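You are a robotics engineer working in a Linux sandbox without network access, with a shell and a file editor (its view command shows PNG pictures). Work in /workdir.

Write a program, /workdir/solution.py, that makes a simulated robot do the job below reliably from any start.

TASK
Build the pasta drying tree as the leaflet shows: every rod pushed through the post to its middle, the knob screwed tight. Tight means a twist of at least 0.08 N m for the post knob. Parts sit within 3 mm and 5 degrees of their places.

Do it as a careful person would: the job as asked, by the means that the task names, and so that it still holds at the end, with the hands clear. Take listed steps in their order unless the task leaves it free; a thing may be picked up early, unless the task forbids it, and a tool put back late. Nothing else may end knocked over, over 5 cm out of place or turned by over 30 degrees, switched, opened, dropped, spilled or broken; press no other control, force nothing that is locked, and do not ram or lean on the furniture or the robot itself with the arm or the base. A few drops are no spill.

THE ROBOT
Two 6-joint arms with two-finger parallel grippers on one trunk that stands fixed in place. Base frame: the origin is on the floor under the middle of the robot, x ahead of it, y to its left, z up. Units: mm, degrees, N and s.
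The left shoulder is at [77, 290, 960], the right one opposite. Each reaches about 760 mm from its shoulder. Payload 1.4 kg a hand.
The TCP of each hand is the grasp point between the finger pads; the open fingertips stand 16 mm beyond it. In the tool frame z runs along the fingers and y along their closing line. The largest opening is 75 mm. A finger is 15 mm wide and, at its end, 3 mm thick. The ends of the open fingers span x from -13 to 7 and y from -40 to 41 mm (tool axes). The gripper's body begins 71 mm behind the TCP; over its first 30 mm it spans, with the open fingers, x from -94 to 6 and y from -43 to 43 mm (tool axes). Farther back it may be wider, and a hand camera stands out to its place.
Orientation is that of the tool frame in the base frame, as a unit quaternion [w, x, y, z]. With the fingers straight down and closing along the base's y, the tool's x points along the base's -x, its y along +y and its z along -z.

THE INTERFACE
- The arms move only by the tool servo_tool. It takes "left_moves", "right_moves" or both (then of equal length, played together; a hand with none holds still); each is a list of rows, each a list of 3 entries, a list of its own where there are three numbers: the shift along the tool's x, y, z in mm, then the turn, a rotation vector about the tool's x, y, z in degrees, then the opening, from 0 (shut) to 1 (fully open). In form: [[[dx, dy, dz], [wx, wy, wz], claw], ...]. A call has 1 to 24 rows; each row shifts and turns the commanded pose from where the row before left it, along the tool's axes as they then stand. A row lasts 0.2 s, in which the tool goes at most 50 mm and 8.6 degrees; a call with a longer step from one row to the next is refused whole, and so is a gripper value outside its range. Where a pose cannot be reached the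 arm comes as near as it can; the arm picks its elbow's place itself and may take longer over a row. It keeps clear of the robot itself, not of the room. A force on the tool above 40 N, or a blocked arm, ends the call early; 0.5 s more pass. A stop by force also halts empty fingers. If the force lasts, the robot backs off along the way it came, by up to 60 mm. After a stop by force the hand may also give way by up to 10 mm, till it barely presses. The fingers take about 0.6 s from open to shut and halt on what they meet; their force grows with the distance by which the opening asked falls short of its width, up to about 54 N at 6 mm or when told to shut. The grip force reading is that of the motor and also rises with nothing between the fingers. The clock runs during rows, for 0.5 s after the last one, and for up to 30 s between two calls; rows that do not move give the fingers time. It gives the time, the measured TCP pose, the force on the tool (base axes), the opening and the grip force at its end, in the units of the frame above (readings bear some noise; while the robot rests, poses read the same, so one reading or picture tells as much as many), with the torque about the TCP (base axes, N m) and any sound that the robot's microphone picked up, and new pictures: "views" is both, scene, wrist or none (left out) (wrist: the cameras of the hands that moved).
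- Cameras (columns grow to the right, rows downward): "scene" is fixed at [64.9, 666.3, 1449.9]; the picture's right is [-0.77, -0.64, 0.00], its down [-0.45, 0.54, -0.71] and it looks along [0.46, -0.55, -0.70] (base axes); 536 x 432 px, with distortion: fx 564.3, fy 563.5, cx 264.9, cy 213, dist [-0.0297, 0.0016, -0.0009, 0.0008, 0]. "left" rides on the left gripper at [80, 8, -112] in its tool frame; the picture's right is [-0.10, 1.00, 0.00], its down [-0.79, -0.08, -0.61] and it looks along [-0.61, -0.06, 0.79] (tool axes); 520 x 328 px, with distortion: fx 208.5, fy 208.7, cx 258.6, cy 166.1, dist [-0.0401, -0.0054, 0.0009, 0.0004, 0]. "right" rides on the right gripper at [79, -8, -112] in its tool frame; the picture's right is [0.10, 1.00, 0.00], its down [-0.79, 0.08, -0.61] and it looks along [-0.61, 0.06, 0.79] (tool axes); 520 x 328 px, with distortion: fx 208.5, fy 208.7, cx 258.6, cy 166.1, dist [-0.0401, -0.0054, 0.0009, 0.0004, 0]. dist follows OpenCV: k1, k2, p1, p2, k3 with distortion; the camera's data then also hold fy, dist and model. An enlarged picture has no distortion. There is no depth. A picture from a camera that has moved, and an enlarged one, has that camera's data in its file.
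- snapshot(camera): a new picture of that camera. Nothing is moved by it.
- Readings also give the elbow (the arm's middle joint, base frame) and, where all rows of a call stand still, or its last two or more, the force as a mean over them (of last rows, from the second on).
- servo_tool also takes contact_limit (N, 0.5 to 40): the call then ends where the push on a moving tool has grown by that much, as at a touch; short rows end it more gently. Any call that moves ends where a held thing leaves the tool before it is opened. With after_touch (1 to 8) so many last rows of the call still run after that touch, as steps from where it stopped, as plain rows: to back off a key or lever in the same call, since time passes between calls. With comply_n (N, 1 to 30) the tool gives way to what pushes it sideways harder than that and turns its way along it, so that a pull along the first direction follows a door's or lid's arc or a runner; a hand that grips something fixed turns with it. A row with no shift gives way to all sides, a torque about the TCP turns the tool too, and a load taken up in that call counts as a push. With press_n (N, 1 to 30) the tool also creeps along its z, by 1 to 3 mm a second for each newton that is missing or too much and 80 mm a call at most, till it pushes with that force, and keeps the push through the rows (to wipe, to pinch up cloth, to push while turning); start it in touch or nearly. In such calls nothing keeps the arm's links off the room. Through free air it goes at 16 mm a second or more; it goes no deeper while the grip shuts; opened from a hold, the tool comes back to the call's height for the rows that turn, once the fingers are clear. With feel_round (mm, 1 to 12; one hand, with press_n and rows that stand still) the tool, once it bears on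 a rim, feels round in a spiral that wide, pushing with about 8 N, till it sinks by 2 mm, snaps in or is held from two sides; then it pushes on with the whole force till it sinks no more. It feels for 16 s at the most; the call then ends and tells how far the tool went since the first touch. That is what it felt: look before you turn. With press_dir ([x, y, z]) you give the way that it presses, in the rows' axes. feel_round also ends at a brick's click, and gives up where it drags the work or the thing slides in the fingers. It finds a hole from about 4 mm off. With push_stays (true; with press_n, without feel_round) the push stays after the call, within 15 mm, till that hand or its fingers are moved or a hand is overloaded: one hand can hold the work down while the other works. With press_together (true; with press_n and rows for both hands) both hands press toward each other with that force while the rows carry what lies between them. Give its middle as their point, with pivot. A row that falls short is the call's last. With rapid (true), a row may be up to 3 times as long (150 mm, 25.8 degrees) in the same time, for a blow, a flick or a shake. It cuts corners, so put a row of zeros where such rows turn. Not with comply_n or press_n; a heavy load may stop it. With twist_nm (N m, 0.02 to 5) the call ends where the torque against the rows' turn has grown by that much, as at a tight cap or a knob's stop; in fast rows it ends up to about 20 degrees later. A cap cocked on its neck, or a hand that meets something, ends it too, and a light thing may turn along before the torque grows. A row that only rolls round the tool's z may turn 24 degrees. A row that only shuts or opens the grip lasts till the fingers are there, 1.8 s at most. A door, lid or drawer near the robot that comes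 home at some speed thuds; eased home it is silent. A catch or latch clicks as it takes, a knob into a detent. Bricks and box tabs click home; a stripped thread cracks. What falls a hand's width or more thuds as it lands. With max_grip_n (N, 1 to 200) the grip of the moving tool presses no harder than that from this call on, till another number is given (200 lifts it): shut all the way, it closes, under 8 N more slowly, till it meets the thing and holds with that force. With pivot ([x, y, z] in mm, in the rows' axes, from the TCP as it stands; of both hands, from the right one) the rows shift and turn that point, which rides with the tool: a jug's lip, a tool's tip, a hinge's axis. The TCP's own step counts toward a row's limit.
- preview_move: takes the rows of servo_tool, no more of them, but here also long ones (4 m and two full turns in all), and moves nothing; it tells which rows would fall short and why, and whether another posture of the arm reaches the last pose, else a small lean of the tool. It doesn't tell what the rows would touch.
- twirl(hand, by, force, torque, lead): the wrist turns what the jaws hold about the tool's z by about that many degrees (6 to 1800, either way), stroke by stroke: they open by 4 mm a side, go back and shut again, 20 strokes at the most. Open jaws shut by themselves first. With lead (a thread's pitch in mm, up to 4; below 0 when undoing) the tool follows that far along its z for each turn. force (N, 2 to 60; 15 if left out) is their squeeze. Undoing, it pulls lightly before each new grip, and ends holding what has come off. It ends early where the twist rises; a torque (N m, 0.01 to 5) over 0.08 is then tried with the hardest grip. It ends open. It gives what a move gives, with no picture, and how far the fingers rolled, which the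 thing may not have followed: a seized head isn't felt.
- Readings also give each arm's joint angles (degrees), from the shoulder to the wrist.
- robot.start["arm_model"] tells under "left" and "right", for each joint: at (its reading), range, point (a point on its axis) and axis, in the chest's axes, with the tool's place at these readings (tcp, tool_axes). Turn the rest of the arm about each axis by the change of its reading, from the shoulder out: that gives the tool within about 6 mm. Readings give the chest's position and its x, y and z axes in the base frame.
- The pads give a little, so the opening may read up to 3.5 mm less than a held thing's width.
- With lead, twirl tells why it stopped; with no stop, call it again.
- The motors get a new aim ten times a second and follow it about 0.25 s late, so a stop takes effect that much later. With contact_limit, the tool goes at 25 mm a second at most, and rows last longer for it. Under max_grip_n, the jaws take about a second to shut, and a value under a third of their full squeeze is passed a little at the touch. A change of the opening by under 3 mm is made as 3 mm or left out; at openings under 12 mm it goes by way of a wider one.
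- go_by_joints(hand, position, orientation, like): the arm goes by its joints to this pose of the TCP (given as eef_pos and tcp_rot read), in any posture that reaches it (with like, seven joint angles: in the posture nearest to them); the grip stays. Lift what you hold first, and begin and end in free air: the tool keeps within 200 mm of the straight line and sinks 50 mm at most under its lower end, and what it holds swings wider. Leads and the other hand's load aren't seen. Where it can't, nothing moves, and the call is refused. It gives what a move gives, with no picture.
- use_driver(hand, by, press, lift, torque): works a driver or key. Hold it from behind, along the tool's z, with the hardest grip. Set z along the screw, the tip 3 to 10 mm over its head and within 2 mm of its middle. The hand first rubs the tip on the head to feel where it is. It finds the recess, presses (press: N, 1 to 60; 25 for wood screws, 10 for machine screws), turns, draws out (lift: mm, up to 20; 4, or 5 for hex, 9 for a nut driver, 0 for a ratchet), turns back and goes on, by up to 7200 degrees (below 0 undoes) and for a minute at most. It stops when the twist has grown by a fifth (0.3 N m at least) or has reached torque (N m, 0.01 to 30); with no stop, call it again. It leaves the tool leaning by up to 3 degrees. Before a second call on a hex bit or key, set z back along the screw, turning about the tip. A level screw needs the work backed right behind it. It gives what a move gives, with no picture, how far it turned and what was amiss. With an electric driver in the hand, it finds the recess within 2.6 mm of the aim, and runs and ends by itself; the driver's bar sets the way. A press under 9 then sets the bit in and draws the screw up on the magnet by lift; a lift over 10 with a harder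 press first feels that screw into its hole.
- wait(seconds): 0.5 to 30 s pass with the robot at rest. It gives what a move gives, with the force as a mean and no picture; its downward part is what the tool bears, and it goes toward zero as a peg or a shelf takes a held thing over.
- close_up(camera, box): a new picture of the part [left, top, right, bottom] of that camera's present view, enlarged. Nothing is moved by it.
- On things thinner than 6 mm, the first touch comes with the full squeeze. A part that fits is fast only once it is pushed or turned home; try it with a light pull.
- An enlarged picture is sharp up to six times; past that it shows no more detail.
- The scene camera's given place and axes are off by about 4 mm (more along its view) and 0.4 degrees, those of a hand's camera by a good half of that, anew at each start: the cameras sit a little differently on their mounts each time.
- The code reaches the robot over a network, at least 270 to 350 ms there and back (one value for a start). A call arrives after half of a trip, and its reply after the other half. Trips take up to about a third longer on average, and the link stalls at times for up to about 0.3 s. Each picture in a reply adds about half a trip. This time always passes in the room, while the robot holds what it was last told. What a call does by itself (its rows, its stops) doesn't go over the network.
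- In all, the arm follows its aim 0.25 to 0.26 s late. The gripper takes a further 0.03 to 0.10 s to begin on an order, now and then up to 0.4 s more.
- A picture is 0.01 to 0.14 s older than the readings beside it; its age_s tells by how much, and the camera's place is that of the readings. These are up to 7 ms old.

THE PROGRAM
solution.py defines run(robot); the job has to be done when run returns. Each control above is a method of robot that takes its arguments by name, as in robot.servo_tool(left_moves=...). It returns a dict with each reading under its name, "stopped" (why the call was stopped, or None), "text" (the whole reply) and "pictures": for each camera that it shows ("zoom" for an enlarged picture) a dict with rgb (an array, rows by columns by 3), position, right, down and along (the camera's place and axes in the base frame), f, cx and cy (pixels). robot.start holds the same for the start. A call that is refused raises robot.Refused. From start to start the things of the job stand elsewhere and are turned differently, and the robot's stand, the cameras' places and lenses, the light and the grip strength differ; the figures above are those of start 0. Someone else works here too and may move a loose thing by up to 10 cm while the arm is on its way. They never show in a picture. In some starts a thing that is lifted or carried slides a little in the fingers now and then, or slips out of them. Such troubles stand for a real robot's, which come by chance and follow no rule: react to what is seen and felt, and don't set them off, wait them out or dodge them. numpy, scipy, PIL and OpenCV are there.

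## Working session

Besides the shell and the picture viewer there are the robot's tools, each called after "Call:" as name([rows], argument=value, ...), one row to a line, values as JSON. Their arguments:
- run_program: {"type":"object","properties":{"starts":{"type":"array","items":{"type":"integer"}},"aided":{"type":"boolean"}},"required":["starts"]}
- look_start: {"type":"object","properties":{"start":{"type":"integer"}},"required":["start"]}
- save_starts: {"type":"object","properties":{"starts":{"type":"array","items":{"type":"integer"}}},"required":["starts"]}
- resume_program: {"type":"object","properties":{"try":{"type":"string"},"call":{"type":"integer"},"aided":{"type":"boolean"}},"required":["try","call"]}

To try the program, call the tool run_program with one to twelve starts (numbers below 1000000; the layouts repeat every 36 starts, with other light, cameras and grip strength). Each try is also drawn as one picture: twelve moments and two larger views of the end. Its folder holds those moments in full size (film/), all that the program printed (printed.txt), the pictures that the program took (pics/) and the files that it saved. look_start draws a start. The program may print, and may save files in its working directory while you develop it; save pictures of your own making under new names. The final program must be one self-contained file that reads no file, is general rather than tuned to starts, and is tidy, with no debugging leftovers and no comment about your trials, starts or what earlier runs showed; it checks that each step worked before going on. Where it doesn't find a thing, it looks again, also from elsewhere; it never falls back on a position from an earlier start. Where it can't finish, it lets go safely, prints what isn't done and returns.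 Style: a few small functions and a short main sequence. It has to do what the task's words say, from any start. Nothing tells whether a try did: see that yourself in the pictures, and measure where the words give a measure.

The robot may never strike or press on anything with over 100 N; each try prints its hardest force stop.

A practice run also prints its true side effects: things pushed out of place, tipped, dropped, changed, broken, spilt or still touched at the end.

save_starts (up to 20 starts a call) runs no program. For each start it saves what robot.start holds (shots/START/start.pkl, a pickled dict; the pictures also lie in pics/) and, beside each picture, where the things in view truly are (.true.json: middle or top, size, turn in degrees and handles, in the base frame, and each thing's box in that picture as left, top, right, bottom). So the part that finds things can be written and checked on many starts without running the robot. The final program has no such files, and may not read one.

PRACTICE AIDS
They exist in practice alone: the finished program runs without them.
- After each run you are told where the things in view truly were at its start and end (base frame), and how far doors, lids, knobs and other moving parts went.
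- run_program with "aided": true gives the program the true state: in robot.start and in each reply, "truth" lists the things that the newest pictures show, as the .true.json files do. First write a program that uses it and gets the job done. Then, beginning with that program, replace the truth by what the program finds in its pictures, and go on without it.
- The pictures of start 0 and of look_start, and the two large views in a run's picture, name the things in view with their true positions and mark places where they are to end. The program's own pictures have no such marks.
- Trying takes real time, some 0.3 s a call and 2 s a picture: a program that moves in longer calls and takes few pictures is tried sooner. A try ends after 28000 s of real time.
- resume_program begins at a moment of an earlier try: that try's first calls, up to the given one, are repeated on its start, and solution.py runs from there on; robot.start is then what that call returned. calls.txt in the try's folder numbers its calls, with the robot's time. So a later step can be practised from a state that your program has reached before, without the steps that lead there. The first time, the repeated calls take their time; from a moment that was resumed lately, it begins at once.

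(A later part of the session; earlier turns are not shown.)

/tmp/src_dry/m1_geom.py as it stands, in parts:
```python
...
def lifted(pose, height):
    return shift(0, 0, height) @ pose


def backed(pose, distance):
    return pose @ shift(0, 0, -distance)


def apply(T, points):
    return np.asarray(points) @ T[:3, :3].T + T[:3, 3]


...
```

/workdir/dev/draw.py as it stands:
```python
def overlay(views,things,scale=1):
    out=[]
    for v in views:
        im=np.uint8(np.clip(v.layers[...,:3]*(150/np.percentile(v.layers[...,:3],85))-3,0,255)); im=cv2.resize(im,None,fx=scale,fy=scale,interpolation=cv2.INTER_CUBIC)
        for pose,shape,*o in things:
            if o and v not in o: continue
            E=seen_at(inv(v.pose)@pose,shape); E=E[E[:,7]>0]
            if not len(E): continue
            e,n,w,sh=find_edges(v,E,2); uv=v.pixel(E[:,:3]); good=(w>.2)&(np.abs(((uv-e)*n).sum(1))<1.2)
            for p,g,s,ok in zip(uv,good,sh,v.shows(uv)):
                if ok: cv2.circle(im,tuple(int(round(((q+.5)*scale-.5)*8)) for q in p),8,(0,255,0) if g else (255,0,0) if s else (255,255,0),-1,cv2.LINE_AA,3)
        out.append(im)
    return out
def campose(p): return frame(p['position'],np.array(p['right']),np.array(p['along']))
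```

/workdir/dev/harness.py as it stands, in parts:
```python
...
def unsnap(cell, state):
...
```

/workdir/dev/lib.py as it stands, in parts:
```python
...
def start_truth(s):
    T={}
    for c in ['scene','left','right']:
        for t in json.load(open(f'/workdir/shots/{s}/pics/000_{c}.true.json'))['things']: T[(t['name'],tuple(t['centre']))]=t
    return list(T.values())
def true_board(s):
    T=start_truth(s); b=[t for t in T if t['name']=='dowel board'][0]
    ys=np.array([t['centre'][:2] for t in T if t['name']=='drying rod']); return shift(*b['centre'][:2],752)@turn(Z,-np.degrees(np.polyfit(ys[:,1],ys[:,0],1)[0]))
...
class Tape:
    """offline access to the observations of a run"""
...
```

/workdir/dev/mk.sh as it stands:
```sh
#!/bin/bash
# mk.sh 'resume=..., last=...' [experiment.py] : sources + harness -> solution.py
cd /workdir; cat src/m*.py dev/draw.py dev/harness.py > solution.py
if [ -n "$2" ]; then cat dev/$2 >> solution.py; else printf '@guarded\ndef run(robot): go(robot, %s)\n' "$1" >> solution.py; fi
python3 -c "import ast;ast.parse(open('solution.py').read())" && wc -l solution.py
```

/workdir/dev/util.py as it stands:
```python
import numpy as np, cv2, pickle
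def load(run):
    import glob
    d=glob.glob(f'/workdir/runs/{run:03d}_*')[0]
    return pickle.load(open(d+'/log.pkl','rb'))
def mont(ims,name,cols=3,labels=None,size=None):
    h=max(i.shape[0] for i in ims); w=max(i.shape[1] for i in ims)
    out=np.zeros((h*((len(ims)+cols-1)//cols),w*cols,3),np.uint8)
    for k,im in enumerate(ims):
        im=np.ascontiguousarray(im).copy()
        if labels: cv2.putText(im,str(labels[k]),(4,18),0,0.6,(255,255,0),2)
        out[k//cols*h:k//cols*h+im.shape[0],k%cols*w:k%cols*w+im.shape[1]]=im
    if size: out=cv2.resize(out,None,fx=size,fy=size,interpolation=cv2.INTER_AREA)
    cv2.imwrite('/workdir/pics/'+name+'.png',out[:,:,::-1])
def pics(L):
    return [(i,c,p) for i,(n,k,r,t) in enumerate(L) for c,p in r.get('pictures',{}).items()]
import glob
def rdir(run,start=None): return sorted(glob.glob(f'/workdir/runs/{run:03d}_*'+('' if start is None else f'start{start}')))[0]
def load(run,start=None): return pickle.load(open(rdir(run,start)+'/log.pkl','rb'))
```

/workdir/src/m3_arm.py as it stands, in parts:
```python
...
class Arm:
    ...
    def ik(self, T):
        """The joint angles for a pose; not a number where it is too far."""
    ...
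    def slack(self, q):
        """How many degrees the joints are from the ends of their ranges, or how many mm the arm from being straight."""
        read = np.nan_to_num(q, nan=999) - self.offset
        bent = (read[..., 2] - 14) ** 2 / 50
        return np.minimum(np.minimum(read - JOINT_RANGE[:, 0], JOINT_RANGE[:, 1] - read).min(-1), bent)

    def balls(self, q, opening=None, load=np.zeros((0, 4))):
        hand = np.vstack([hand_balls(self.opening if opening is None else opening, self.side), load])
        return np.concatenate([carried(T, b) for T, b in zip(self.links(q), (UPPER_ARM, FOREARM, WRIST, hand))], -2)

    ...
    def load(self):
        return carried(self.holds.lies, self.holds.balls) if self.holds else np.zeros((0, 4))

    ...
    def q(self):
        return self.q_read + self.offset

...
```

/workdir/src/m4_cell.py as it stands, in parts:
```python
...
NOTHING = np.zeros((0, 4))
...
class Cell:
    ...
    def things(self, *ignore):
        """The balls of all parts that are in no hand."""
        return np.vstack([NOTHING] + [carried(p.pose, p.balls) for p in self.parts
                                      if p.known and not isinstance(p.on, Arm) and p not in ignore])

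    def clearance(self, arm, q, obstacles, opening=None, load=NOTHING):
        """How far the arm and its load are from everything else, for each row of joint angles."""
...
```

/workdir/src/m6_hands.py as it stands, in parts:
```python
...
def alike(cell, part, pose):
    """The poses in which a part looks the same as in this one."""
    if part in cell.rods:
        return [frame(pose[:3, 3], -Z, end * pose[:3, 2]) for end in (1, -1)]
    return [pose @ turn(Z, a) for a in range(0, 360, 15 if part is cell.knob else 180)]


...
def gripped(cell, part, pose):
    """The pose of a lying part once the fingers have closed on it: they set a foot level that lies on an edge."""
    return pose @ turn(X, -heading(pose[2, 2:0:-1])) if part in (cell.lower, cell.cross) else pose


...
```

```bash
cd /workdir; cat > /tmp/q.py <<'E'
exec(open('/workdir/dev/lib.py').read())
t=Tape(34,15); c=t.cell; n,_,state,_=pickle.load(open(t.dir+'/ck_3.pkl','rb')); unsnap(c,state)
p=c.cross
for i,g in enumerate(p.grasps):
  for pose in alike(c,p,p.pose):
    T=gripped(c,p,pose)@g; a=c.left; q=np.array([a.ik(x) for x in (T,backed(T,60),lifted(T,50))])
    if a.slack(q).min()>0:
        B=a.balls(q[0],62); L=apply(inv(c.board),B[:,:3]); k=(L[:,1]+B[:,3]).argmax()
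        print(i,T[:3,3],T[:3,2].round(2).tolist(),a.slack(q),c.clearance(a,q,NOTHING,62),c.clearance(a,q,c.things(p),62),L[k],B[k,3],k)
E
python3 /tmp/q.py; python3 - <<'E'
exec(open('/workdir/dev/lib.py').read())
for s in range(20):
    b=true_board(s); print(s,[(t['name'][:8],apply(inv(b),t['centre']).round().astype(int).tolist()) for t in start_truth(s) if t['name'] not in ('drying rod','dowel board','drilled post','post knob','lower foot','cross foot','drying tree leaflet')],end='; ')
E
```

```text
2 [597.4 427.2 768.7] [0.51, -0.0, -0.86] [52.8 59.2 49.5] [ 8.7 15.  15.6] [ 8.7 15.  15.6] [ 69.2 450.4  83.6] 14.0 55
4 [507.4 427.4 767.7] [0.01, -0.0, -1.0] [20.8 10.2 12. ] [ 4.8 14.5 14.5] [ 4.8 14.5 14.5] [ 13.3 451.5  76. ] 14.0 55
5 [507.4 427.4 767.7] [0.27, -0.0, -0.96] [50.4 43.3 42.1] [ 5.9 13.8 14.1] [ 5.9 13.8 14.1] [ -3.3 451.9  81.6] 14.0 55
6 [507.4 427.4 767.7] [0.51, -0.0, -0.86] [71.6 65.6 68.1] [ 7.6 13.2 13.8] [ 7.6 13.2 13.8] [-20.8 452.2  82.6] 14.0 55
0 []; 1 []; 2 []; 3 []; 4 []; 5 []; 6 []; 7 []; 8 []; 9 []; 10 []; 11 []; 12 []; 13 []; 14 []; 15 []; 16 []; 17 []; 18 []; 19 []; 
```

```bash
cd /workdir; dev/mk.sh ''
```

```text
2083 solution.py
```

Call:
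run_program(starts=[1,3,4,7,12,15,16,19], aided=true)

```text
start 1: the program ran to its end; ended at 2289 s after 1299 calls; force stops 0; side effects: none; picture: runs/035_start1/film.png
truly, at the start (base frame, mm): lower foot middle [264.0, 90.0, 764.0], turned -134.0 degrees; cross foot middle [307.0, 219.0, 764.0], turned -1.0 degrees; drilled post middle [472.0, 16.0, 774.0], turned -138.0 degrees; drying rod middle [340.0, 368.0, 765.0], turned -1.0 degrees; drying rod middle [339.0, 328.0, 765.0], turned -1.0 degrees; drying rod middle [338.0, 288.0, 765.0], turned -1.0 degrees; drying rod middle [330.0, -181.0, 765.0], turned -1.0 degrees; drying rod middle [330.0, -221.0, 765.0], turned -1.0 degrees; drying rod middle [329.0, -261.0, 765.0], turned -1.0 degrees; drying rod middle [328.0, -301.0, 765.0], turned -1.0 degrees; drying rod middle [328.0, -341.0, 765.0], turned -1.0 degrees; post knob middle [304.0, -117.0, 771.0], turned -118.0 degrees; dowel board middle [334.0, 14.0, 757.0], turned -91.0 degrees; drying tree leaflet middle [687.0, 146.0, 873.0], turned -91.0 degrees
truly, at the end (base frame, mm): lower foot middle [295.0, -8.0, 764.0], turned 33.0 degrees; cross foot middle [295.0, -8.0, 764.0], turned -57.0 degrees; drilled post middle [295.0, -8.0, 916.0], turned -148.0 degrees; drying rod middle [297.0, -10.0, 1005.0], turned -36.0 degrees; drying rod middle [294.0, -8.0, 965.0], turned -12.0 degrees; drying rod middle [293.0, -9.0, 905.0], turned 33.0 degrees; drying rod middle [297.0, -10.0, 925.0], turned -58.0 degrees; drying rod middle [294.0, -14.0, 945.0], turned -103.0 degrees; drying rod middle [289.0, -16.0, 985.0], turned -125.0 degrees; drying rod middle [297.0, -19.0, 1025.0], turned -81.0 degrees; drying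 rod middle [292.0, -8.0, 1045.0], turned -170.0 degrees; post knob middle [295.0, -8.0, 1085.0], turned 58.0 degrees; dowel board middle [333.0, 14.0, 757.0], turned -91.0 degrees
the post is not where it was
the right arm was stopped: stopped in row 21 (right hand): the held thing left the tool; the commanded pose is now the measured one

start 3: the program ran to its end; ended at 2318 s after 1242 calls; force stops 0; side effects: none; picture: runs/035_start3/film.png
truly, at the start (base frame, mm): lower foot middle [467.0, 57.0, 764.0], turned 47.0 degrees; cross foot middle [491.0, 278.0, 764.0], turned 0.0 degrees; drilled post middle [659.0, 78.0, 774.0], turned -137.0 degrees; drying rod middle [522.0, 428.0, 765.0], turned 0.0 degrees; drying rod middle [522.0, 388.0, 765.0], turned 0.0 degrees; drying rod middle [521.0, 348.0, 765.0], turned 0.0 degrees; drying rod middle [521.0, -122.0, 765.0], turned 0.0 degrees; drying rod middle [521.0, -162.0, 765.0], turned 0.0 degrees; drying rod middle [521.0, -202.0, 765.0], turned 0.0 degrees; drying rod middle [521.0, -242.0, 765.0], turned 0.0 degrees; drying rod middle [520.0, -282.0, 765.0], turned 0.0 degrees; post knob middle [550.0, -81.0, 771.0], turned 53.0 degrees; dowel board middle [521.0, 73.0, 757.0], turned -90.0 degrees
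truly, at the end (base frame, mm): lower foot middle [400.0, 47.0, 764.0], turned -145.0 degrees; cross foot middle [400.0, 47.0, 764.0], turned -55.0 degrees; drilled post middle [400.0, 47.0, 916.0], turned -146.0 degrees; drying rod middle [398.0, 54.0, 1025.0], turned -79.0 degrees; drying rod middle [399.0, 48.0, 985.0], turned -124.0 degrees; drying rod middle [398.0, 49.0, 925.0], turned 123.0 degrees; drying rod middle [400.0, 48.0, 905.0], turned -146.0 degrees; drying rod middle [399.0, 48.0, 945.0], turned -101.0 degrees; drying rod middle [392.0, 48.0, 965.0], turned 168.0 degrees; drying rod middle [390.0, 53.0, 1005.0], turned 146.0 degrees; drying rod middle [388.0, 45.0, 1045.0], turned -169.0 degrees; post knob middle [400.0, 47.0, 1085.0], turned -127.0 degrees; dowel board middle [521.0, 73.0, 757.0], turned -90.0 degrees
the lower foot is not where it was
out of the right arm's reach
the knob does not get tight

start 4: the program ran to its end; ended at 1958 s after 1126 calls; force stops 0; side effects: none; picture: runs/035_start4/film.png
truly, at the start (base frame, mm): lower foot middle [532.0, -47.0, 764.0], turned 106.0 degrees; cross foot middle [458.0, 103.0, 764.0], turned -178.0 degrees; drilled post middle [622.0, -14.0, 774.0], turned -138.0 degrees; drying rod middle [486.0, 337.0, 765.0], turned 0.0 degrees; drying rod middle [485.0, 297.0, 765.0], turned 0.0 degrees; drying rod middle [485.0, 257.0, 765.0], turned 0.0 degrees; drying rod middle [483.0, -213.0, 765.0], turned 0.0 degrees; drying rod middle [483.0, -253.0, 765.0], turned 0.0 degrees; drying rod middle [483.0, -293.0, 765.0], turned 0.0 degrees; drying rod middle [482.0, -333.0, 765.0], turned 0.0 degrees; drying rod middle [482.0, -373.0, 765.0], turned 0.0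 degrees; post knob middle [301.0, -122.0, 759.0], turned -26.0 degrees; dowel board middle [484.0, -18.0, 757.0], turned -90.0 degrees
truly, at the end (base frame, mm): lower foot middle [396.0, 9.0, 764.0], turned 105.0 degrees; cross foot middle [396.0, 9.0, 764.0], turned 16.0 degrees; drilled post middle [396.0, 9.0, 916.0], turned -75.0 degrees; drying rod middle [396.0, 10.0, 985.0], turned -52.0 degrees; drying rod middle [395.0, 9.0, 945.0], turned 150.0 degrees; drying rod middle [396.0, 11.0, 905.0], turned -74.0 degrees; drying rod middle [394.0, 8.0, 925.0], turned 14.0 degrees; drying rod middle [394.0, 5.0, 965.0], turned -120.0 degrees; drying rod middle [392.0, 5.0, 1005.0], turned -142.0 degrees; drying rod middle [396.0, 9.0, 1025.0], turned 172.0 degrees; drying rod middle [395.0, -4.0, 1045.0], turned -97.0 degrees; post knob middle [396.0, 9.0, 1085.0], turned -159.0 degrees

start 7: the program ran to its end; ended at 5870 s after 2891 calls; force stops 0; side effects: pasta rod6 is still touched; picture: runs/035_start7/film.png
truly, at the start (base frame, mm): lower foot middle [343.0, -114.0, 764.0], turned -90.0 degrees; cross foot middle [343.0, 91.0, 764.0], turned 0.0 degrees; drilled post middle [511.0, -109.0, 774.0], turned -137.0 degrees; drying rod middle [374.0, 241.0, 765.0], turned 0.0 degrees; drying rod middle [374.0, 201.0, 765.0], turned 0.0 degrees; drying rod middle [374.0, 161.0, 765.0], turned 0.0 degrees; drying rod middle [372.0, -309.0, 765.0], turned 0.0 degrees; drying rod middle [372.0, -349.0, 765.0], turned 0.0 degrees; drying rod middle [372.0, -389.0, 765.0], turned 0.0 degrees; drying rod middle [372.0, -429.0, 765.0], turned 0.0 degrees; drying rod middle [372.0, -469.0, 765.0], turned 0.0 degrees; post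 knob middle [420.0, -145.0, 771.0], turned 65.0 degrees; dowel board middle [373.0, -114.0, 757.0], turned -90.0 degrees; drying tree leaflet middle [678.0, 73.0, 873.0], turned -88.0 degrees
truly, at the end (base frame, mm): lower foot middle [315.0, -143.0, 764.0], turned -180.0 degrees; cross foot middle [316.0, -143.0, 764.0], turned -89.0 degrees; drilled post middle [316.0, -143.0, 916.0], turned 0.0 degrees; drying rod middle [325.0, -167.0, 1005.0], turned -67.0 degrees; drying rod middle [313.0, -140.0, 965.0], turned -44.0 degrees; drying rod middle [315.0, -143.0, 905.0], turned 1.0 degrees; drying rod middle [316.0, -141.0, 925.0], turned -88.0 degrees; drying rod middle [315.0, -143.0, 945.0], turned -134.0 degrees; drying rod middle [316.0, -143.0, 985.0], turned -158.0 degrees; drying rod middle [304.0, -175.0, 1025.0], turned -111.0 degrees; drying rod middle [346.0, -155.0, 1045.0], turned 159.0 degrees; post knob middle [316.0, -143.0, 1085.0], turned -109.0 degrees; dowel board middle [372.0, -114.0, 757.0], turned -90.0 degrees; orange middle [81.0, 628.0, 832.0], turned -86.0 degrees; apple middle [148.0, 654.0, 827.0], turned -160.0 degrees; mandarin middle [139.0, 679.0, 878.0], turned 160.0 degrees
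the post cannot be lined up
the post does not go in
the knob does not get tight
the right arm was stopped: stopped in row 10 (right hand): the held thing left the tool; the commanded pose is now the measured one
the knob does not get tight
the knob does not get tight
the knob does not get tight
the right arm was stopped: stopped in row 11 (right hand): the held thing left the tool; the commanded pose is now the measured one
the post is not where it was
the knob does not get tight
FAILED screw the knob tight

start 12: the program ran to its end; ended at 1115 s after 603 calls; force stops 0; side effects: none; picture: runs/035_start12/film.png
truly, at the start (base frame, mm): lower foot middle [366.0, 8.0, 764.0], turned -37.0 degrees; cross foot middle [352.0, 193.0, 764.0], turned -1.0 degrees; drilled post middle [518.0, -9.0, 774.0], turned -138.0 degrees; drying rod middle [383.0, 343.0, 765.0], turned -1.0 degrees; drying rod middle [383.0, 303.0, 765.0], turned -1.0 degrees; drying rod middle [383.0, 263.0, 765.0], turned -1.0 degrees; drying rod middle [378.0, -207.0, 765.0], turned -1.0 degrees; drying rod middle [378.0, -247.0, 765.0], turned -1.0 degrees; drying rod middle [377.0, -287.0, 765.0], turned -1.0 degrees; drying rod middle [377.0, -327.0, 765.0], turned -1.0 degrees; drying rod middle [377.0, -367.0, 765.0], turned -1.0 degrees; post knob middle [396.0, -136.0, 771.0], turned -8.0 degrees; dowel board middle [380.0, -12.0, 757.0], turned -91.0 degrees
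truly, at the end (base frame, mm): lower foot middle [372.0, -4.0, 764.0], turned -96.0 degrees; cross foot middle [372.0, -4.0, 764.0], turned -6.0 degrees; drilled post middle [372.0, -4.0, 916.0], turned -96.0 degrees; drying rod middle [371.0, -4.0, 965.0], turned 39.0 degrees; drying rod middle [372.0, -4.0, 945.0], turned 128.0 degrees; drying rod middle [371.0, -5.0, 905.0], turned 83.0 degrees; drying rod middle [372.0, -4.0, 925.0], turned -5.0 degrees; drying rod middle [426.0, -206.0, 757.0], turned -22.0 degrees; drying rod middle [377.0, -287.0, 765.0], turned -1.0 degrees; drying rod middle [377.0, -327.0, 765.0], turned -1.0 degrees; drying rod middle [377.0, -367.0, 765.0], turned -1.0 degrees; post knob middle [231.0, -142.0, 771.0], turned -75.0 degrees; dowel board middle [380.0, -12.0, 757.0], turned -91.0 degrees
the left arm was stopped: stopped in row 5 (left hand): the held thing left the tool; the commanded pose is now the measured one
the right arm was stopped: stopped in row 8 (right hand): the held thing left the tool; the commanded pose is now the measured one
the rod cannot be moved
the rod cannot be moved
the rod cannot be moved
the rod cannot be moved
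the rod cannot be moved
the rod cannot be moved
the rod cannot be moved
the rod cannot be moved
FAILED fit rod 5

start 15: the program ran to its end; ended at 842 s after 508 calls; force stops 0; side effects: none; picture: runs/035_start15/film.png
truly, at the start (base frame, mm): lower foot middle [481.0, -51.0, 764.0], turned 113.0 degrees; cross foot middle [551.0, 428.0, 760.0], turned -179.0 degrees; drilled post middle [667.0, 22.0, 774.0], turned -136.0 degrees; drying rod middle [523.0, 369.0, 765.0], turned 1.0 degrees; drying rod middle [524.0, 329.0, 765.0], turned 1.0 degrees; drying rod middle [524.0, 289.0, 765.0], turned 1.0 degrees; drying rod middle [532.0, -181.0, 765.0], turned 1.0 degrees; drying rod middle [533.0, -221.0, 765.0], turned 1.0 degrees; drying rod middle [534.0, -261.0, 765.0], turned 1.0 degrees; drying rod middle [534.0, -301.0, 765.0], turned 1.0 degrees; drying rod middle [535.0, -341.0, 765.0], turned 1.0 degrees; post knob middle [363.0, -79.0, 771.0], turned -138.0 degrees; dowel board middle [529.0, 14.0, 757.0], turned -89.0 degrees
truly, at the end (base frame, mm): lower foot middle [464.0, -4.0, 764.0], turned 144.0 degrees; cross foot middle [468.0, 127.0, 764.0], turned 143.0 degrees; drilled post middle [667.0, 22.0, 774.0], turned -136.0 degrees; drying rod middle [523.0, 369.0, 765.0], turned 1.0 degrees; drying rod middle [524.0, 329.0, 765.0], turned 1.0 degrees; drying rod middle [524.0, 289.0, 765.0], turned 1.0 degrees; drying rod middle [532.0, -181.0, 765.0], turned 1.0 degrees; drying rod middle [533.0, -221.0, 765.0], turned 1.0 degrees; drying rod middle [534.0, -261.0, 765.0], turned 1.0 degrees; drying rod middle [534.0, -301.0, 765.0], turned 1.0 degrees; drying rod middle [535.0, -341.0, 765.0],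 turned 1.0 degrees; post knob middle [562.0, 178.0, 771.0], turned -16.0 degrees
the cross foot is not in the hand
the cross foot is not in the hand
the cross foot cannot be brought to its place
the cross foot cannot be brought to its place
the cross foot cannot be brought to its place
the cross foot cannot be brought to its place
the left arm was stopped: stopped in row 4 (left hand): the held thing left the tool; the commanded pose is now the measured one
the cross foot cannot be brought to its place
FAILED mount the cross foot

start 16: the program ran to its end; ended at 4422 s after 2329 calls; force stops 0; side effects: none; picture: runs/035_start16/film.png
truly, at the start (base frame, mm): lower foot middle [361.0, -51.0, 764.0], turned -95.0 degrees; cross foot middle [293.0, 124.0, 764.0], turned 1.0 degrees; drilled post middle [464.0, -73.0, 774.0], turned -136.0 degrees; drying rod middle [320.0, 274.0, 765.0], turned 1.0 degrees; drying rod middle [321.0, 234.0, 765.0], turned 1.0 degrees; drying rod middle [322.0, 194.0, 765.0], turned 1.0 degrees; drying rod middle [330.0, -276.0, 765.0], turned 1.0 degrees; drying rod middle [331.0, -316.0, 765.0], turned 1.0 degrees; drying rod middle [331.0, -356.0, 765.0], turned 1.0 degrees; drying rod middle [332.0, -396.0, 765.0], turned 1.0 degrees; drying rod middle [333.0, -436.0, 765.0], turned 1.0 degrees; post knob middle [179.0, -132.0, 771.0], turned 119.0 degrees; dowel board middle [326.0, -81.0, 757.0], turned -89.0 degrees; drying tree leaflet middle [658.0, 85.0, 873.0], turned -82.0 degrees
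truly, at the end (base frame, mm): lower foot middle [248.0, -43.0, 764.0], turned -162.0 degrees; cross foot middle [248.0, -43.0, 764.0], turned 108.0 degrees; drilled post middle [248.0, -43.0, 916.0], turned -163.0 degrees; drying rod middle [254.0, -50.0, 1005.0], turned -52.0 degrees; drying rod middle [252.0, -45.0, 965.0], turned -29.0 degrees; drying rod middle [246.0, -43.0, 905.0], turned 16.0 degrees; drying rod middle [249.0, -47.0, 925.0], turned -74.0 degrees; drying rod middle [246.0, -46.0, 945.0], turned -119.0 degrees; drying rod middle [243.0, -47.0, 985.0], turned -141.0 degrees; drying rod middle [246.0, -57.0, 1025.0], turned -95.0 degrees; drying rod middle [248.0, -43.0, 1045.0], turned 174.0 degrees; post knob middle [248.0, -43.0, 1085.0], turned -108.0 degrees; dowel board middle [326.0, -80.0, 757.0], turned -89.0 degrees
the knob does not get tight
the right arm was stopped: stopped in row 21 (right hand): the held thing left the tool; the commanded pose is now the measured one
the knob does not get tight
the right arm was stopped: stopped in row 9 (right hand): the held thing left the tool; the commanded pose is now the measured one
the post is not where it was
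the rod is not where it was

start 19: the program ran to its end; ended at 5781 s after 3000 calls; force stops 0; side effects: none; picture: runs/035_start19/film.png
truly, at the start (base frame, mm): lower foot middle [353.0, 13.0, 764.0], turned 114.0 degrees; cross foot middle [295.0, 174.0, 764.0], turned 1.0 degrees; drilled post middle [466.0, -23.0, 774.0], turned -136.0 degrees; drying rod middle [323.0, 325.0, 765.0], turned 1.0 degrees; drying rod middle [323.0, 285.0, 765.0], turned 1.0 degrees; drying rod middle [324.0, 245.0, 765.0], turned 1.0 degrees; drying rod middle [332.0, -225.0, 765.0], turned 1.0 degrees; drying rod middle [332.0, -265.0, 765.0], turned 1.0 degrees; drying rod middle [333.0, -305.0, 765.0], turned 1.0 degrees; drying rod middle [334.0, -345.0, 765.0], turned 1.0 degrees; drying rod middle [334.0, -385.0, 765.0], turned 1.0 degrees; post knob middle [196.0, -100.0, 771.0], turned 25.0 degrees; dowel board middle [328.0, -30.0, 757.0], turned -89.0 degrees; drying tree leaflet middle [655.0, 69.0, 873.0], turned -99.0 degrees
truly, at the end (base frame, mm): lower foot middle [251.0, -17.0, 764.0], turned -170.0 degrees; cross foot middle [251.0, -17.0, 764.0], turned 100.0 degrees; drilled post middle [251.0, -17.0, 916.0], turned 10.0 degrees; drying rod middle [248.0, -14.0, 1005.0], turned 122.0 degrees; drying rod middle [246.0, -14.0, 965.0], turned 144.0 degrees; drying rod middle [246.0, -18.0, 905.0], turned -171.0 degrees; drying rod middle [251.0, -17.0, 925.0], turned 99.0 degrees; drying rod middle [247.0, -22.0, 945.0], turned 54.0 degrees; drying rod middle [243.0, -22.0, 985.0], turned 31.0 degrees; drying rod middle [250.0, -18.0, 1025.0], turned 77.0 degrees; drying rod middle [224.0, -12.0, 1045.0], turned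 -12.0 degrees; post knob middle [251.0, -17.0, 1085.0], turned -39.0 degrees; dowel board middle [328.0, -30.0, 757.0], turned -89.0 degrees
the knob does not get tight
the rod is not where it was
the right arm was stopped: stopped in row 9 (right hand): the held thing left the tool; the commanded pose is now the measured one
the knob does not get tight
the knob does not get tight
the knob does not get tight
the post is not where it was
the knob does not get tight
FAILED screw the knob tight
```

```bash
cd /workdir; wc -l src/*; cat src/m7*
```

```text
  297 src/m1_geom.py
  231 src/m2_vision.py
  238 src/m3_arm.py
  343 src/m4_cell.py
  137 src/m5_see.py
  280 src/m6_hands.py
  431 src/m7_steps.py
 1957 total


# ---------------------------------------------------------------- the feet and the post

POST_GRASPS = POST["grasps"][:90]       # those from which the hand's camera sees the tenon


def choose_site(cell):
    """Picks the place for the lower foot at which the post is easiest to stand on the feet."""
    def ease(site):
        with supposing(cell.lower, site), supposing(cell.cross, site @ turn(Z, 90)), supposing(cell.knob, None):
            uses = uses_of(cell, post, grasps, goals_over(cell, post, lifted(site, 12)))
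            return best_pick(cell, post, post.pose, uses).merit - abs(site[1, 3]) / 25

    post, (x, y) = cell.post, cell.board[:2, 3]
    with supposing(cell.lower, None), supposing(cell.cross, None), supposing(cell.knob, None):
        grasps = pickable(cell, post, POST_GRASPS)
    cell.site = max((shift(np.clip(400, x - 70, x - 5), np.clip(left, y - 30, y + 140), BOARD_Z + 12) @ turn(Z, yaw)
                     for left, yaw in grid((0, 45), range(-84, 90, 12))), key=ease)
    log('site', untwist(cell.site), ease(cell.site)) #dev


def lay_lower_foot(cell):
    lower, site = cell.lower, cell.site
    if gap(carried(cell.knob.pose, cell.knob.balls), round_the_tree(cell)) < 8:
        set_aside(cell, cell.knob, round_the_tree(cell))
    if gap(carried(cell.cross.pose, cell.cross.balls), carried(site, lower.balls)) < 16:
        set_aside(cell, cell.cross, carried(site, lower.balls))
    for _ in range(3):
        astray = [untwist(inv(pose) @ lower.pose) * [1, 1, 1, 1, 1, 2] for pose in alike(cell, lower, site)]
        if not lower.on and norm(astray, axis=1).min() < 18:
            return
        put_down(cell, lower, fetch(cell, lower, lower.grasps, goals_over(cell, lower, site))[0])
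    raise Trouble("the lower foot does not stay in its place")


def mount_cross_foot(cell):
    lay_lower_foot(cell)
    cell.feet.put(slot_in(cell, cell.cross, cell.cross.grasps[:4], cell.lower, turn(Z, 90), -12, 24, play=12))
    cell.parts[:2] = [cell.feet]


def stand_post(cell):
    cell.post.put(slot_in(cell, cell.post, POST_GRASPS, cell.feet, shift(0, 0, 12) @ turn(Z, 90), -TENON, TENON))
    cell.feet.put(cell.feet.pose, cell.post)


# ---------------------------------------------------------------- turning the tree

PITCH = 42      # of a hand at the top of the post


def on_axis(cell, height, azimuth):
    return hand_pose(apply(cell.post.pose, [0, 0, height]), azimuth, PITCH)


def see_tree(cell, views, *more, turns=()):
    """Measures the post together with its top rods, which show how it is turned."""
    post, rods = cell.post, sorted((rod for rod in cell.rods if rod.on is cell.post), key=lambda rod: rod.lies[2, 3])
    before = post.pose
    observe(cell, views, post, *rods[-2:], *more, guesses=[{post: before @ turn(Z, a)} for a in turns])
    return wrap(heading(post.pose[:3, 0]) - heading(before[:3, 0]))


def reach_top(cell, height, sweeps, opening):
    """Puts open fingers round the top of the tree; gives the arm, its azimuth and how far it can swing from there."""
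    def merit(arm, azimuth, sweep):
        poses = [backed(on_axis(cell, height, azimuth + a), d) for a, d in grid((0, sweep, sweep / 2), (0, CLEAR))]
        return cell.merit(arm, poses, cell.things(cell.post, cell.knob), opening)

    options = [(merit(*option), *option) for option in itertools.product(cell.arms, range(-100, 101, 5), sweeps)]
    worth, arm, azimuth, sweep = max(options, key=lambda option: (min(option[0], 6), abs(option[3]), option[0]))
    log('reach_top', arm.name, azimuth, sweep, round(worth, 1)) #dev
    if worth < 0:
        raise Trouble("the top of the post is out of reach")
    cell.park(arm.partner)
    arm.opening = opening
    cell.travel(arm, backed(on_axis(cell, height, azimuth), CLEAR))
    see_tree(cell, [arm.look()])
    arm.glide(on_axis(cell, height, azimuth), step=6)
    arm.settle(on_axis(cell, height, azimuth), 1.5)
    return arm, azimuth, sweep


def turn_tree(cell, angle):
    post = cell.post
    while abs(angle) > 1:
        arm, azimuth, sweep = reach_top(cell, POST_TOP - 9, [angle, angle / 2, angle / 3], post.opening)
        arm.set_fingers(0, max_grip_n=30)
        arm.glide(on_axis(cell, POST_TOP - 9, azimuth + sweep), step=12)
        post.lies, angle = post.lies @ turn(Z, sweep), angle - sweep
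        arm.set_fingers(post.opening)
        arm.glide(backed(arm.tool, CLEAR))
        see_tree(cell, [arm.look()], turns=-np.sign(sweep) * np.array([6, 12]))


# ---------------------------------------------------------------- the rods

LEAN = 3        # how far the post gives way in its socket
THREADED = 36   # how deep a rod goes before it is gripped anew


def leaned(pose, way, angle):
    """The post tipped over the rim of its shoulder and, past its play there, over the ends of the feet."""
    rim, toe = (frame(pose[:3, 3], way, Z) @ shift(*edge) for edge in ((POST_R, 0, 0), (90, 0, -24)))
    return toe @ turn(Y, max(0, angle - LEAN)) @ inv(toe) @ rim @ turn(Y, min(angle, LEAN)) @ inv(rim) @ pose


def yielding(post, upright, way):
    """Guesses at where the post is when it is pushed that way."""
    poses = [leaned(upright, way, angle) for angle in np.arange(0, 11, LEAN / 2)]
    return [{post: pose} for pose in poses + [shift(slid * way) @ poses[2] for slid in (9, 18, 27)]]


@contextlib.contextmanager
def pushing(post):
    """Lets the post count as free to tip for a while; gives its upright pose."""
    upright, post.pushed = post.pose, True
    try:
        yield upright
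    finally:
        post.lies, post.pushed = frame([*post.pose[:2, 3], upright[2, 3]], post.pose[:3, 0], Z), False


def set_upright(arm, post, upright):
    """Takes the post back by the rod that the hand holds."""
    tipped, post.lies = post.lies, upright
    arm.glide(upright @ inv(tipped) @ arm.wanted, step=2)


def rod_goals(bore):
    first = THREADED - POST_R - ROD_END
    return [[bore @ turn(X, end) @ shift(0, 0, z) @ turn(Z, roll) for z in (first, first - 65, first - 130)]
            for end, roll in grid((0, 180), (-70, -60, -50, -40, 40, 50, 60, 70))]


def choose_rod(cell, hole):
    """A rod, and the turn of the tree, that suit this hole."""
    post, standing = cell.post, cell.post.lies
    rods = [arm.holds for arm in cell.arms if arm.holds in cell.rods]
    loose = sorted((rod for rod in cell.rods if rod.on is None), key=lambda rod: norm((rod.pose - standing)[:2, 3]))
    rods = rods or [rod for side in (1, -1) for rod in [r for r in loose if side * (r.pose - standing)[1, 3] > 0][:1]]
    options = []
    for angle in [0] if rods[0].on else sorted(range(-84, 91, 6), key=abs):
        post.lies = standing @ turn(Z, angle)
        uses = uses_of(cell, rods[0], rods[0].grasps, rod_goals(post.pose @ hole))
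        options += [(best_pick(cell, rod, rod.pose, uses).merit - 5 * (angle != 0) - abs(angle) / 12, angle, rod)
                    for rod in rods]
    post.lies = standing
    log('choose', [(round(o[0]), o[1]) for o in options if o[0] > -20]) #dev
    return max(options, key=lambda option: option[0])[1:]


def watch_hole(cell, arm, grasp, threaded):
    """Takes the other hand's camera to where it sees a threaded rod beside the post."""
    way, sight = level(threaded[:3, 2]), (threaded @ grasp)[:3, 2]
    beyond = level(sight - (sight @ way) * way)
    watch(cell, arm, [backed(threaded, z) @ grasp for z in (0, 65, 130)], ROD["opening"],
          apply(threaded, [0, 0, ROD_END - THREADED - 8]), [.8 * Z + .6 * beyond + k * way for k in (-.2, .3)],
          carried(threaded, chain([0, 0, -200], [0, 0, 285], 12)))


def thread_rod(cell, hole):
    """Brings a rod so far into the hole that it stays there."""
    post = cell.post
    angle, rod = choose_rod(cell, hole)
    if angle:
        turn_tree(cell, angle)
    goal = fetch(cell, rod, rod.grasps, rod_goals(post.pose @ hole))
    joint = Joint(cell, rod, shift(0, 0, ROD_END), post, goal, THREADED)
    arm, way = joint.arm, level(goal[0][:3, 2])
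    dip = turn(joint.mouth[:3, :3].T @ np.cross(Z, way), LEAN)
    cell.travel(arm, backed(joint.tool_at(-22, dip), CLEAR))
    arm.glide(backed(joint.tool_at(30, dip), CLEAR))
    watch_hole(cell, arm, inv(rod.lies), goal[0])
    joint.see()
    arm.way_out = joint.tool_at(-22, dip)
    arm.glide(backed(joint.tool_at(-22, dip), CLEAR), arm.way_out)
    joint.line_up(3, .8, dip)
    with pushing(post) as upright:
        arm.glide(shift(way * (8 - joint.error[2])) @ arm.wanted, step=2)
        joint.see(yielding(post, upright, way)[:4])
        for least, depth in ((1.2, 12), (5, THREADED), (5, THREADED)):
            if least < joint.error[2] < depth - 6:
                post.lies = leaned(upright, way, LEAN)
                with contextlib.suppress(Trouble):
                    arm.glide(joint.tool_at(depth), step=2)
                    joint.see(yielding(post, upright, way))
        if joint.error[2] < 15:
            raise Trouble("the rod does not go into its hole")
        rod.last_hold = arm, inv(rod.lies)
        with contextlib.suppress(Trouble):
            set_upright(arm, post, upright)
    joint.let_go()
    return rod


class Slide:
    """A rod in its hole, the hand that moves it, and the other hand's camera beside them."""

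    def __init__(self, cell, rod, hole):
        self.cell, self.rod, self.post = cell, rod, cell.post
        self.arm, self.first_grasp = rod.last_hold
        self.grasp = shift(0, 0, -130) @ self.first_grasp
        self.bore = frame(hole[:3, 3], rod.lies[:3, 0], hole[:3, 2] * (hole[:3, 2] @ rod.lies[:3, 2]))

    @property
    def offset(self):
        return (inv(self.post.pose @ self.bore) @ self.rod.pose)[2, 3]

    def come_back(self):
        threaded = self.post.pose @ self.bore @ shift(0, 0, THREADED - POST_R - ROD_END)
        self.arm.opening = self.rod.opening
        self.cell.park(self.arm.partner)
        self.cell.travel(self.arm, backed(self.rod.pose @ self.grasp, CLEAR))
        watch_hole(self.cell, self.arm, self.first_grasp, threaded)

    def see(self, guesses=()):
        eye, middle = self.arm.partner, (self.post.pose @ self.bore)[:3, 3]
        views = [self.arm.look(), eye.look(), eye.look(round_about(middle, 50))]
        doubt = observe(self.cell, views, self.post, self.rod, guesses=guesses)[2]
        log('   offset', round(self.offset, 1), '+- %.2f' % doubt, 'lean', round(np.degrees(self.post.pose[:3, 2] @ level(self.rod.pose[:3, 2])), 1), true_offset(self.rod, self.post)) #dev
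        return doubt

    def stroke(self, upright, held, length):
        """Moves the hand along the rod and tips it as the post gives way; tells whether the rod slid freely."""
        arm, post, height = self.arm, self.post, self.bore[2, 3]
        way = np.sign(length) * level(self.rod.pose[:3, 2])
        lean = min(LEAN, np.degrees((post.pose - upright)[:3, 2] @ way))
        give = min(abs(length), np.radians(LEAN - lean) * height)
        given = leaned(upright, way, lean + np.degrees(give / height))
        tool = given @ self.bore @ shift(0, 0, self.offset) @ held
        tool = shift(way * (give - (tool - arm.wanted)[:3, 3] @ way)) @ tool
        along = np.sign(length) * (given @ self.bore)[:3, 2]
        post.lies = given
        arm.glide(tool, shift(along * (abs(length) - give)) @ tool, step=4)
        self.see(yielding(post, upright, way))
        return ((post.pose - leaned(upright, way, LEAN)) @ self.bore)[:3, 3] @ way < 7

    def push(self):
        """Grips the rod lightly, brings it toward its middle and lets go; sets the tree back if it was taken along."""
        arm, rod, post = self.arm, self.rod, self.post
        arm.glide(rod.pose @ self.grasp, step=10)
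        self.see()
        arm.settle(rod.pose @ self.grasp, 1)
        arm.set_fingers(0, max_grip_n=6)
        held, sign = inv(rod.pose) @ arm.wanted, -np.sign(self.offset)
        rod.put(rod.pose, arm)
        with pushing(post) as upright:
            try:
                for _ in range(14):
                    left = -sign * self.offset
                    if left > 1 and not self.stroke(upright, held, sign * min(40, max(.7 * left, left - 10))):
                        log('   bound') #dev
                        return set_upright(arm, post, upright)
            finally:
                rod.put(post.pose @ self.bore @ shift(0, 0, self.offset), post)
                arm.set_fingers(rod.opening)

    def centre(self):
        for k in range(8):
            doubt = self.see([{self.rod: self.rod.lies @ shift(0, 0, d)} for d in range(-56, 57, 8) if d])
            if abs(self.offset) + doubt < 1.6 + .1 * k:
                return self.arm.glide(backed(self.arm.tool, CLEAR))
            self.push()
        raise Trouble("the rod is not at its middle")


def fit_rod(cell, hole):
    threaded = [rod for rod in cell.rods if rod.on is cell.post and abs((rod.lies - hole)[2, 3]) < 10]
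    slide = Slide(cell, threaded[0] if threaded else thread_rod(cell, hole), hole)
    if threaded:
        slide.come_back()
    slide.centre()


# ---------------------------------------------------------------- the knob

STUD = 12       # how far it stands out of the post


def set_knob(cell):
    knob, post = cell.knob, cell.post
    top = shift(apply(post.pose, [0, 0, POST_TOP]))
    goals = [[top @ shift(0, 0, z) @ turn(Z, azimuth + a) for z, a in ((0, 0), (STUD + 24, 0), (5, -40))]
             for azimuth in range(-60, 91, 10)]
    goal = fetch(cell, knob, knob.grasps[:1], goals)
    goal[0] = post.pose @ shift(0, 0, POST_TOP) @ turn(Z, heading((inv(post.pose) @ goal[0])[:3, 0]))
    joint = Joint(cell, knob, turn(X, 180), post, goal, STUD)
    arm = joint.arm
    cell.travel(arm, joint.tool_at(-22))
    joint.station_eye([level((turn(Z, a) @ arm.tool)[:3, 2]) for a in (70, -70)])
    joint.see()
    joint.line_up(2, .7)
    for drop in (8 - joint.error[2], 4, 4):
        if joint.error[2] < 4.5:
            arm.glide(lifted(arm.wanted, -drop), step=2)
            joint.see()
    if joint.error[2] < 3:
        raise Trouble("the knob missed the stud")
    arm.press = knob.lies[:3, 3], -1.5 * Z
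    with contextlib.suppress(Trouble):
        arm.glide(joint.tool_at(joint.error[2] + 1, turn(Z, 40)), step=20)
    arm.press = None
    joint.let_go()
    arm.glide(backed(arm.tool, CLEAR))


def tighten_knob(cell):
    """Turns the knob until it is down and takes the whole tree along."""
    knob, post = cell.knob, cell.post
    height = knob.lies[2, 3] + 24
    arm, azimuth, sweep = reach_top(cell, height, (-75, -60, -45, -30), knob.opening)

    def stroke(grip, press):
        height = knob.lies[2, 3] + 24
        arm.glide(on_axis(cell, height, azimuth), step=30)
        arm.set_fingers(0, max_grip_n=grip)
        arm.press = np.zeros(3), -press * Z
        arm.glide(on_axis(cell, height, azimuth + sweep), step=30 if grip < 10 else 15)
        arm.press = None
        arm.set_fingers(knob.width + 13)

    def turned():
        views = [arm.look(), arm.look(round_about(knob.pose[:3, 3], 45))]
        angle = see_tree(cell, views, knob, turns=range(2 * sweep - 15, 0, 15))
        log('   knob', round(knob.lies[2, 3] - POST_TOP, 2), 'tree turned', round(angle, 1)) #dev
        return angle < -12

    for _ in range(1800 // -sweep):
        stroke(8, 0)
        stroke(8, 0)
        if turned() or knob.lies[2, 3] < POST_TOP + .2:
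            stroke(20, 5)
            if turned() and knob.lies[2, 3] < POST_TOP + 1.5:
                arm.glide(backed(arm.tool, CLEAR))
                return
    raise Trouble("the knob does not get tight")


def fit_knob(cell):
    if cell.knob.on is not cell.post:
        set_knob(cell)
    tighten_knob(cell)


# ---------------------------------------------------------------- the job

STEPS = [("find the parts", survey), ("choose the site", choose_site), ("lay the lower foot", lay_lower_foot),
         ("mount the cross foot", mount_cross_foot), ("stand the post", stand_post),
         *[(f"fit rod {k + 1}", functools.partial(fit_rod, hole=hole)) for k, hole in enumerate(HOLES)],
         ("screw the knob tight", fit_knob)]


def back_off(cell, arm):
    """Takes a hand out of where it may touch something, and notes if it has lost its load."""
    arm.press = None
    if arm.holds and not gripping(arm):
        arm.holds.put(None)
    if arm.holds:
        if arm.way_out is not None:
            arm.glide(arm.way_out, step=4)
        return
    if arm.opening == 0:
        arm.set_fingers(min(FULL_OPEN, arm.width + 19))
    if cell.clearance(arm, arm.q, cell.things())[0] < 15:
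        arm.glide(backed(arm.tool, CLEAR), step=8)


def find_tree(cell, views):
    """Finds the tree anew by its feet."""
    feet, post = cell.feet, cell.post
    before, stands = feet.pose, inv(feet.lies)
    find(cell, [feet], views)
    angle = wrap(heading(feet.pose[:3, 0]) - heading(before[:3, 0]), 90)
    standing = shift((feet.pose - before)[:3, 3] * [1, 1, 0]) @ before @ turn(Z, angle)
    post.put(standing @ stands)
    feet.put(standing, post)


def recover(cell, trouble):
    """Takes both hands out of harm's way, and looks for whatever has gone astray."""
    for arm in cell.arms:
        with contextlib.suppress(Trouble, cell.robot.Refused):
            back_off(cell, arm)
    if cell.site is None:
        return
    views = [arm.look() for arm in cell.arms]
    if isinstance(trouble, Missing):
        part = trouble.part
        if cell.feet.on is part:
            find_tree(cell, views)
        elif part.on is None:
            part.put(None)
        elif part.misses > 1 and isinstance(part.on, Part):
            find(cell, [part], views)
    find(cell, [part for part in cell.parts if part.lies is None], views)


def attempt(cell, step):
    """Tries a step several times, and tells whether it worked."""
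    trouble = None
    for _ in range(8):
        try:
            if trouble:
                recover(cell, trouble)
            step(cell)
            return True
        except (Trouble, cell.robot.Refused) as error:
            trouble = error
            print(trouble)
            log('TROUBLE', trouble, where()) #dev
    return False


def withdraw(cell):
    """Lays down whatever is still held and takes the hands clear."""
    for arm in cell.arms:
        with contextlib.suppress(Trouble, cell.robot.Refused):
            if arm.holds:
                set_aside(cell, arm.holds, NOTHING)
            cell.park(arm)


def run(robot):
    cell = Cell(robot)
    steps = list(STEPS)
    while steps and attempt(cell, steps[0][1]):
        steps.pop(0)
    withdraw(cell)
    print("Not done: " + ", ".join(name for name, _ in steps) if steps else "The tree is built.")
```

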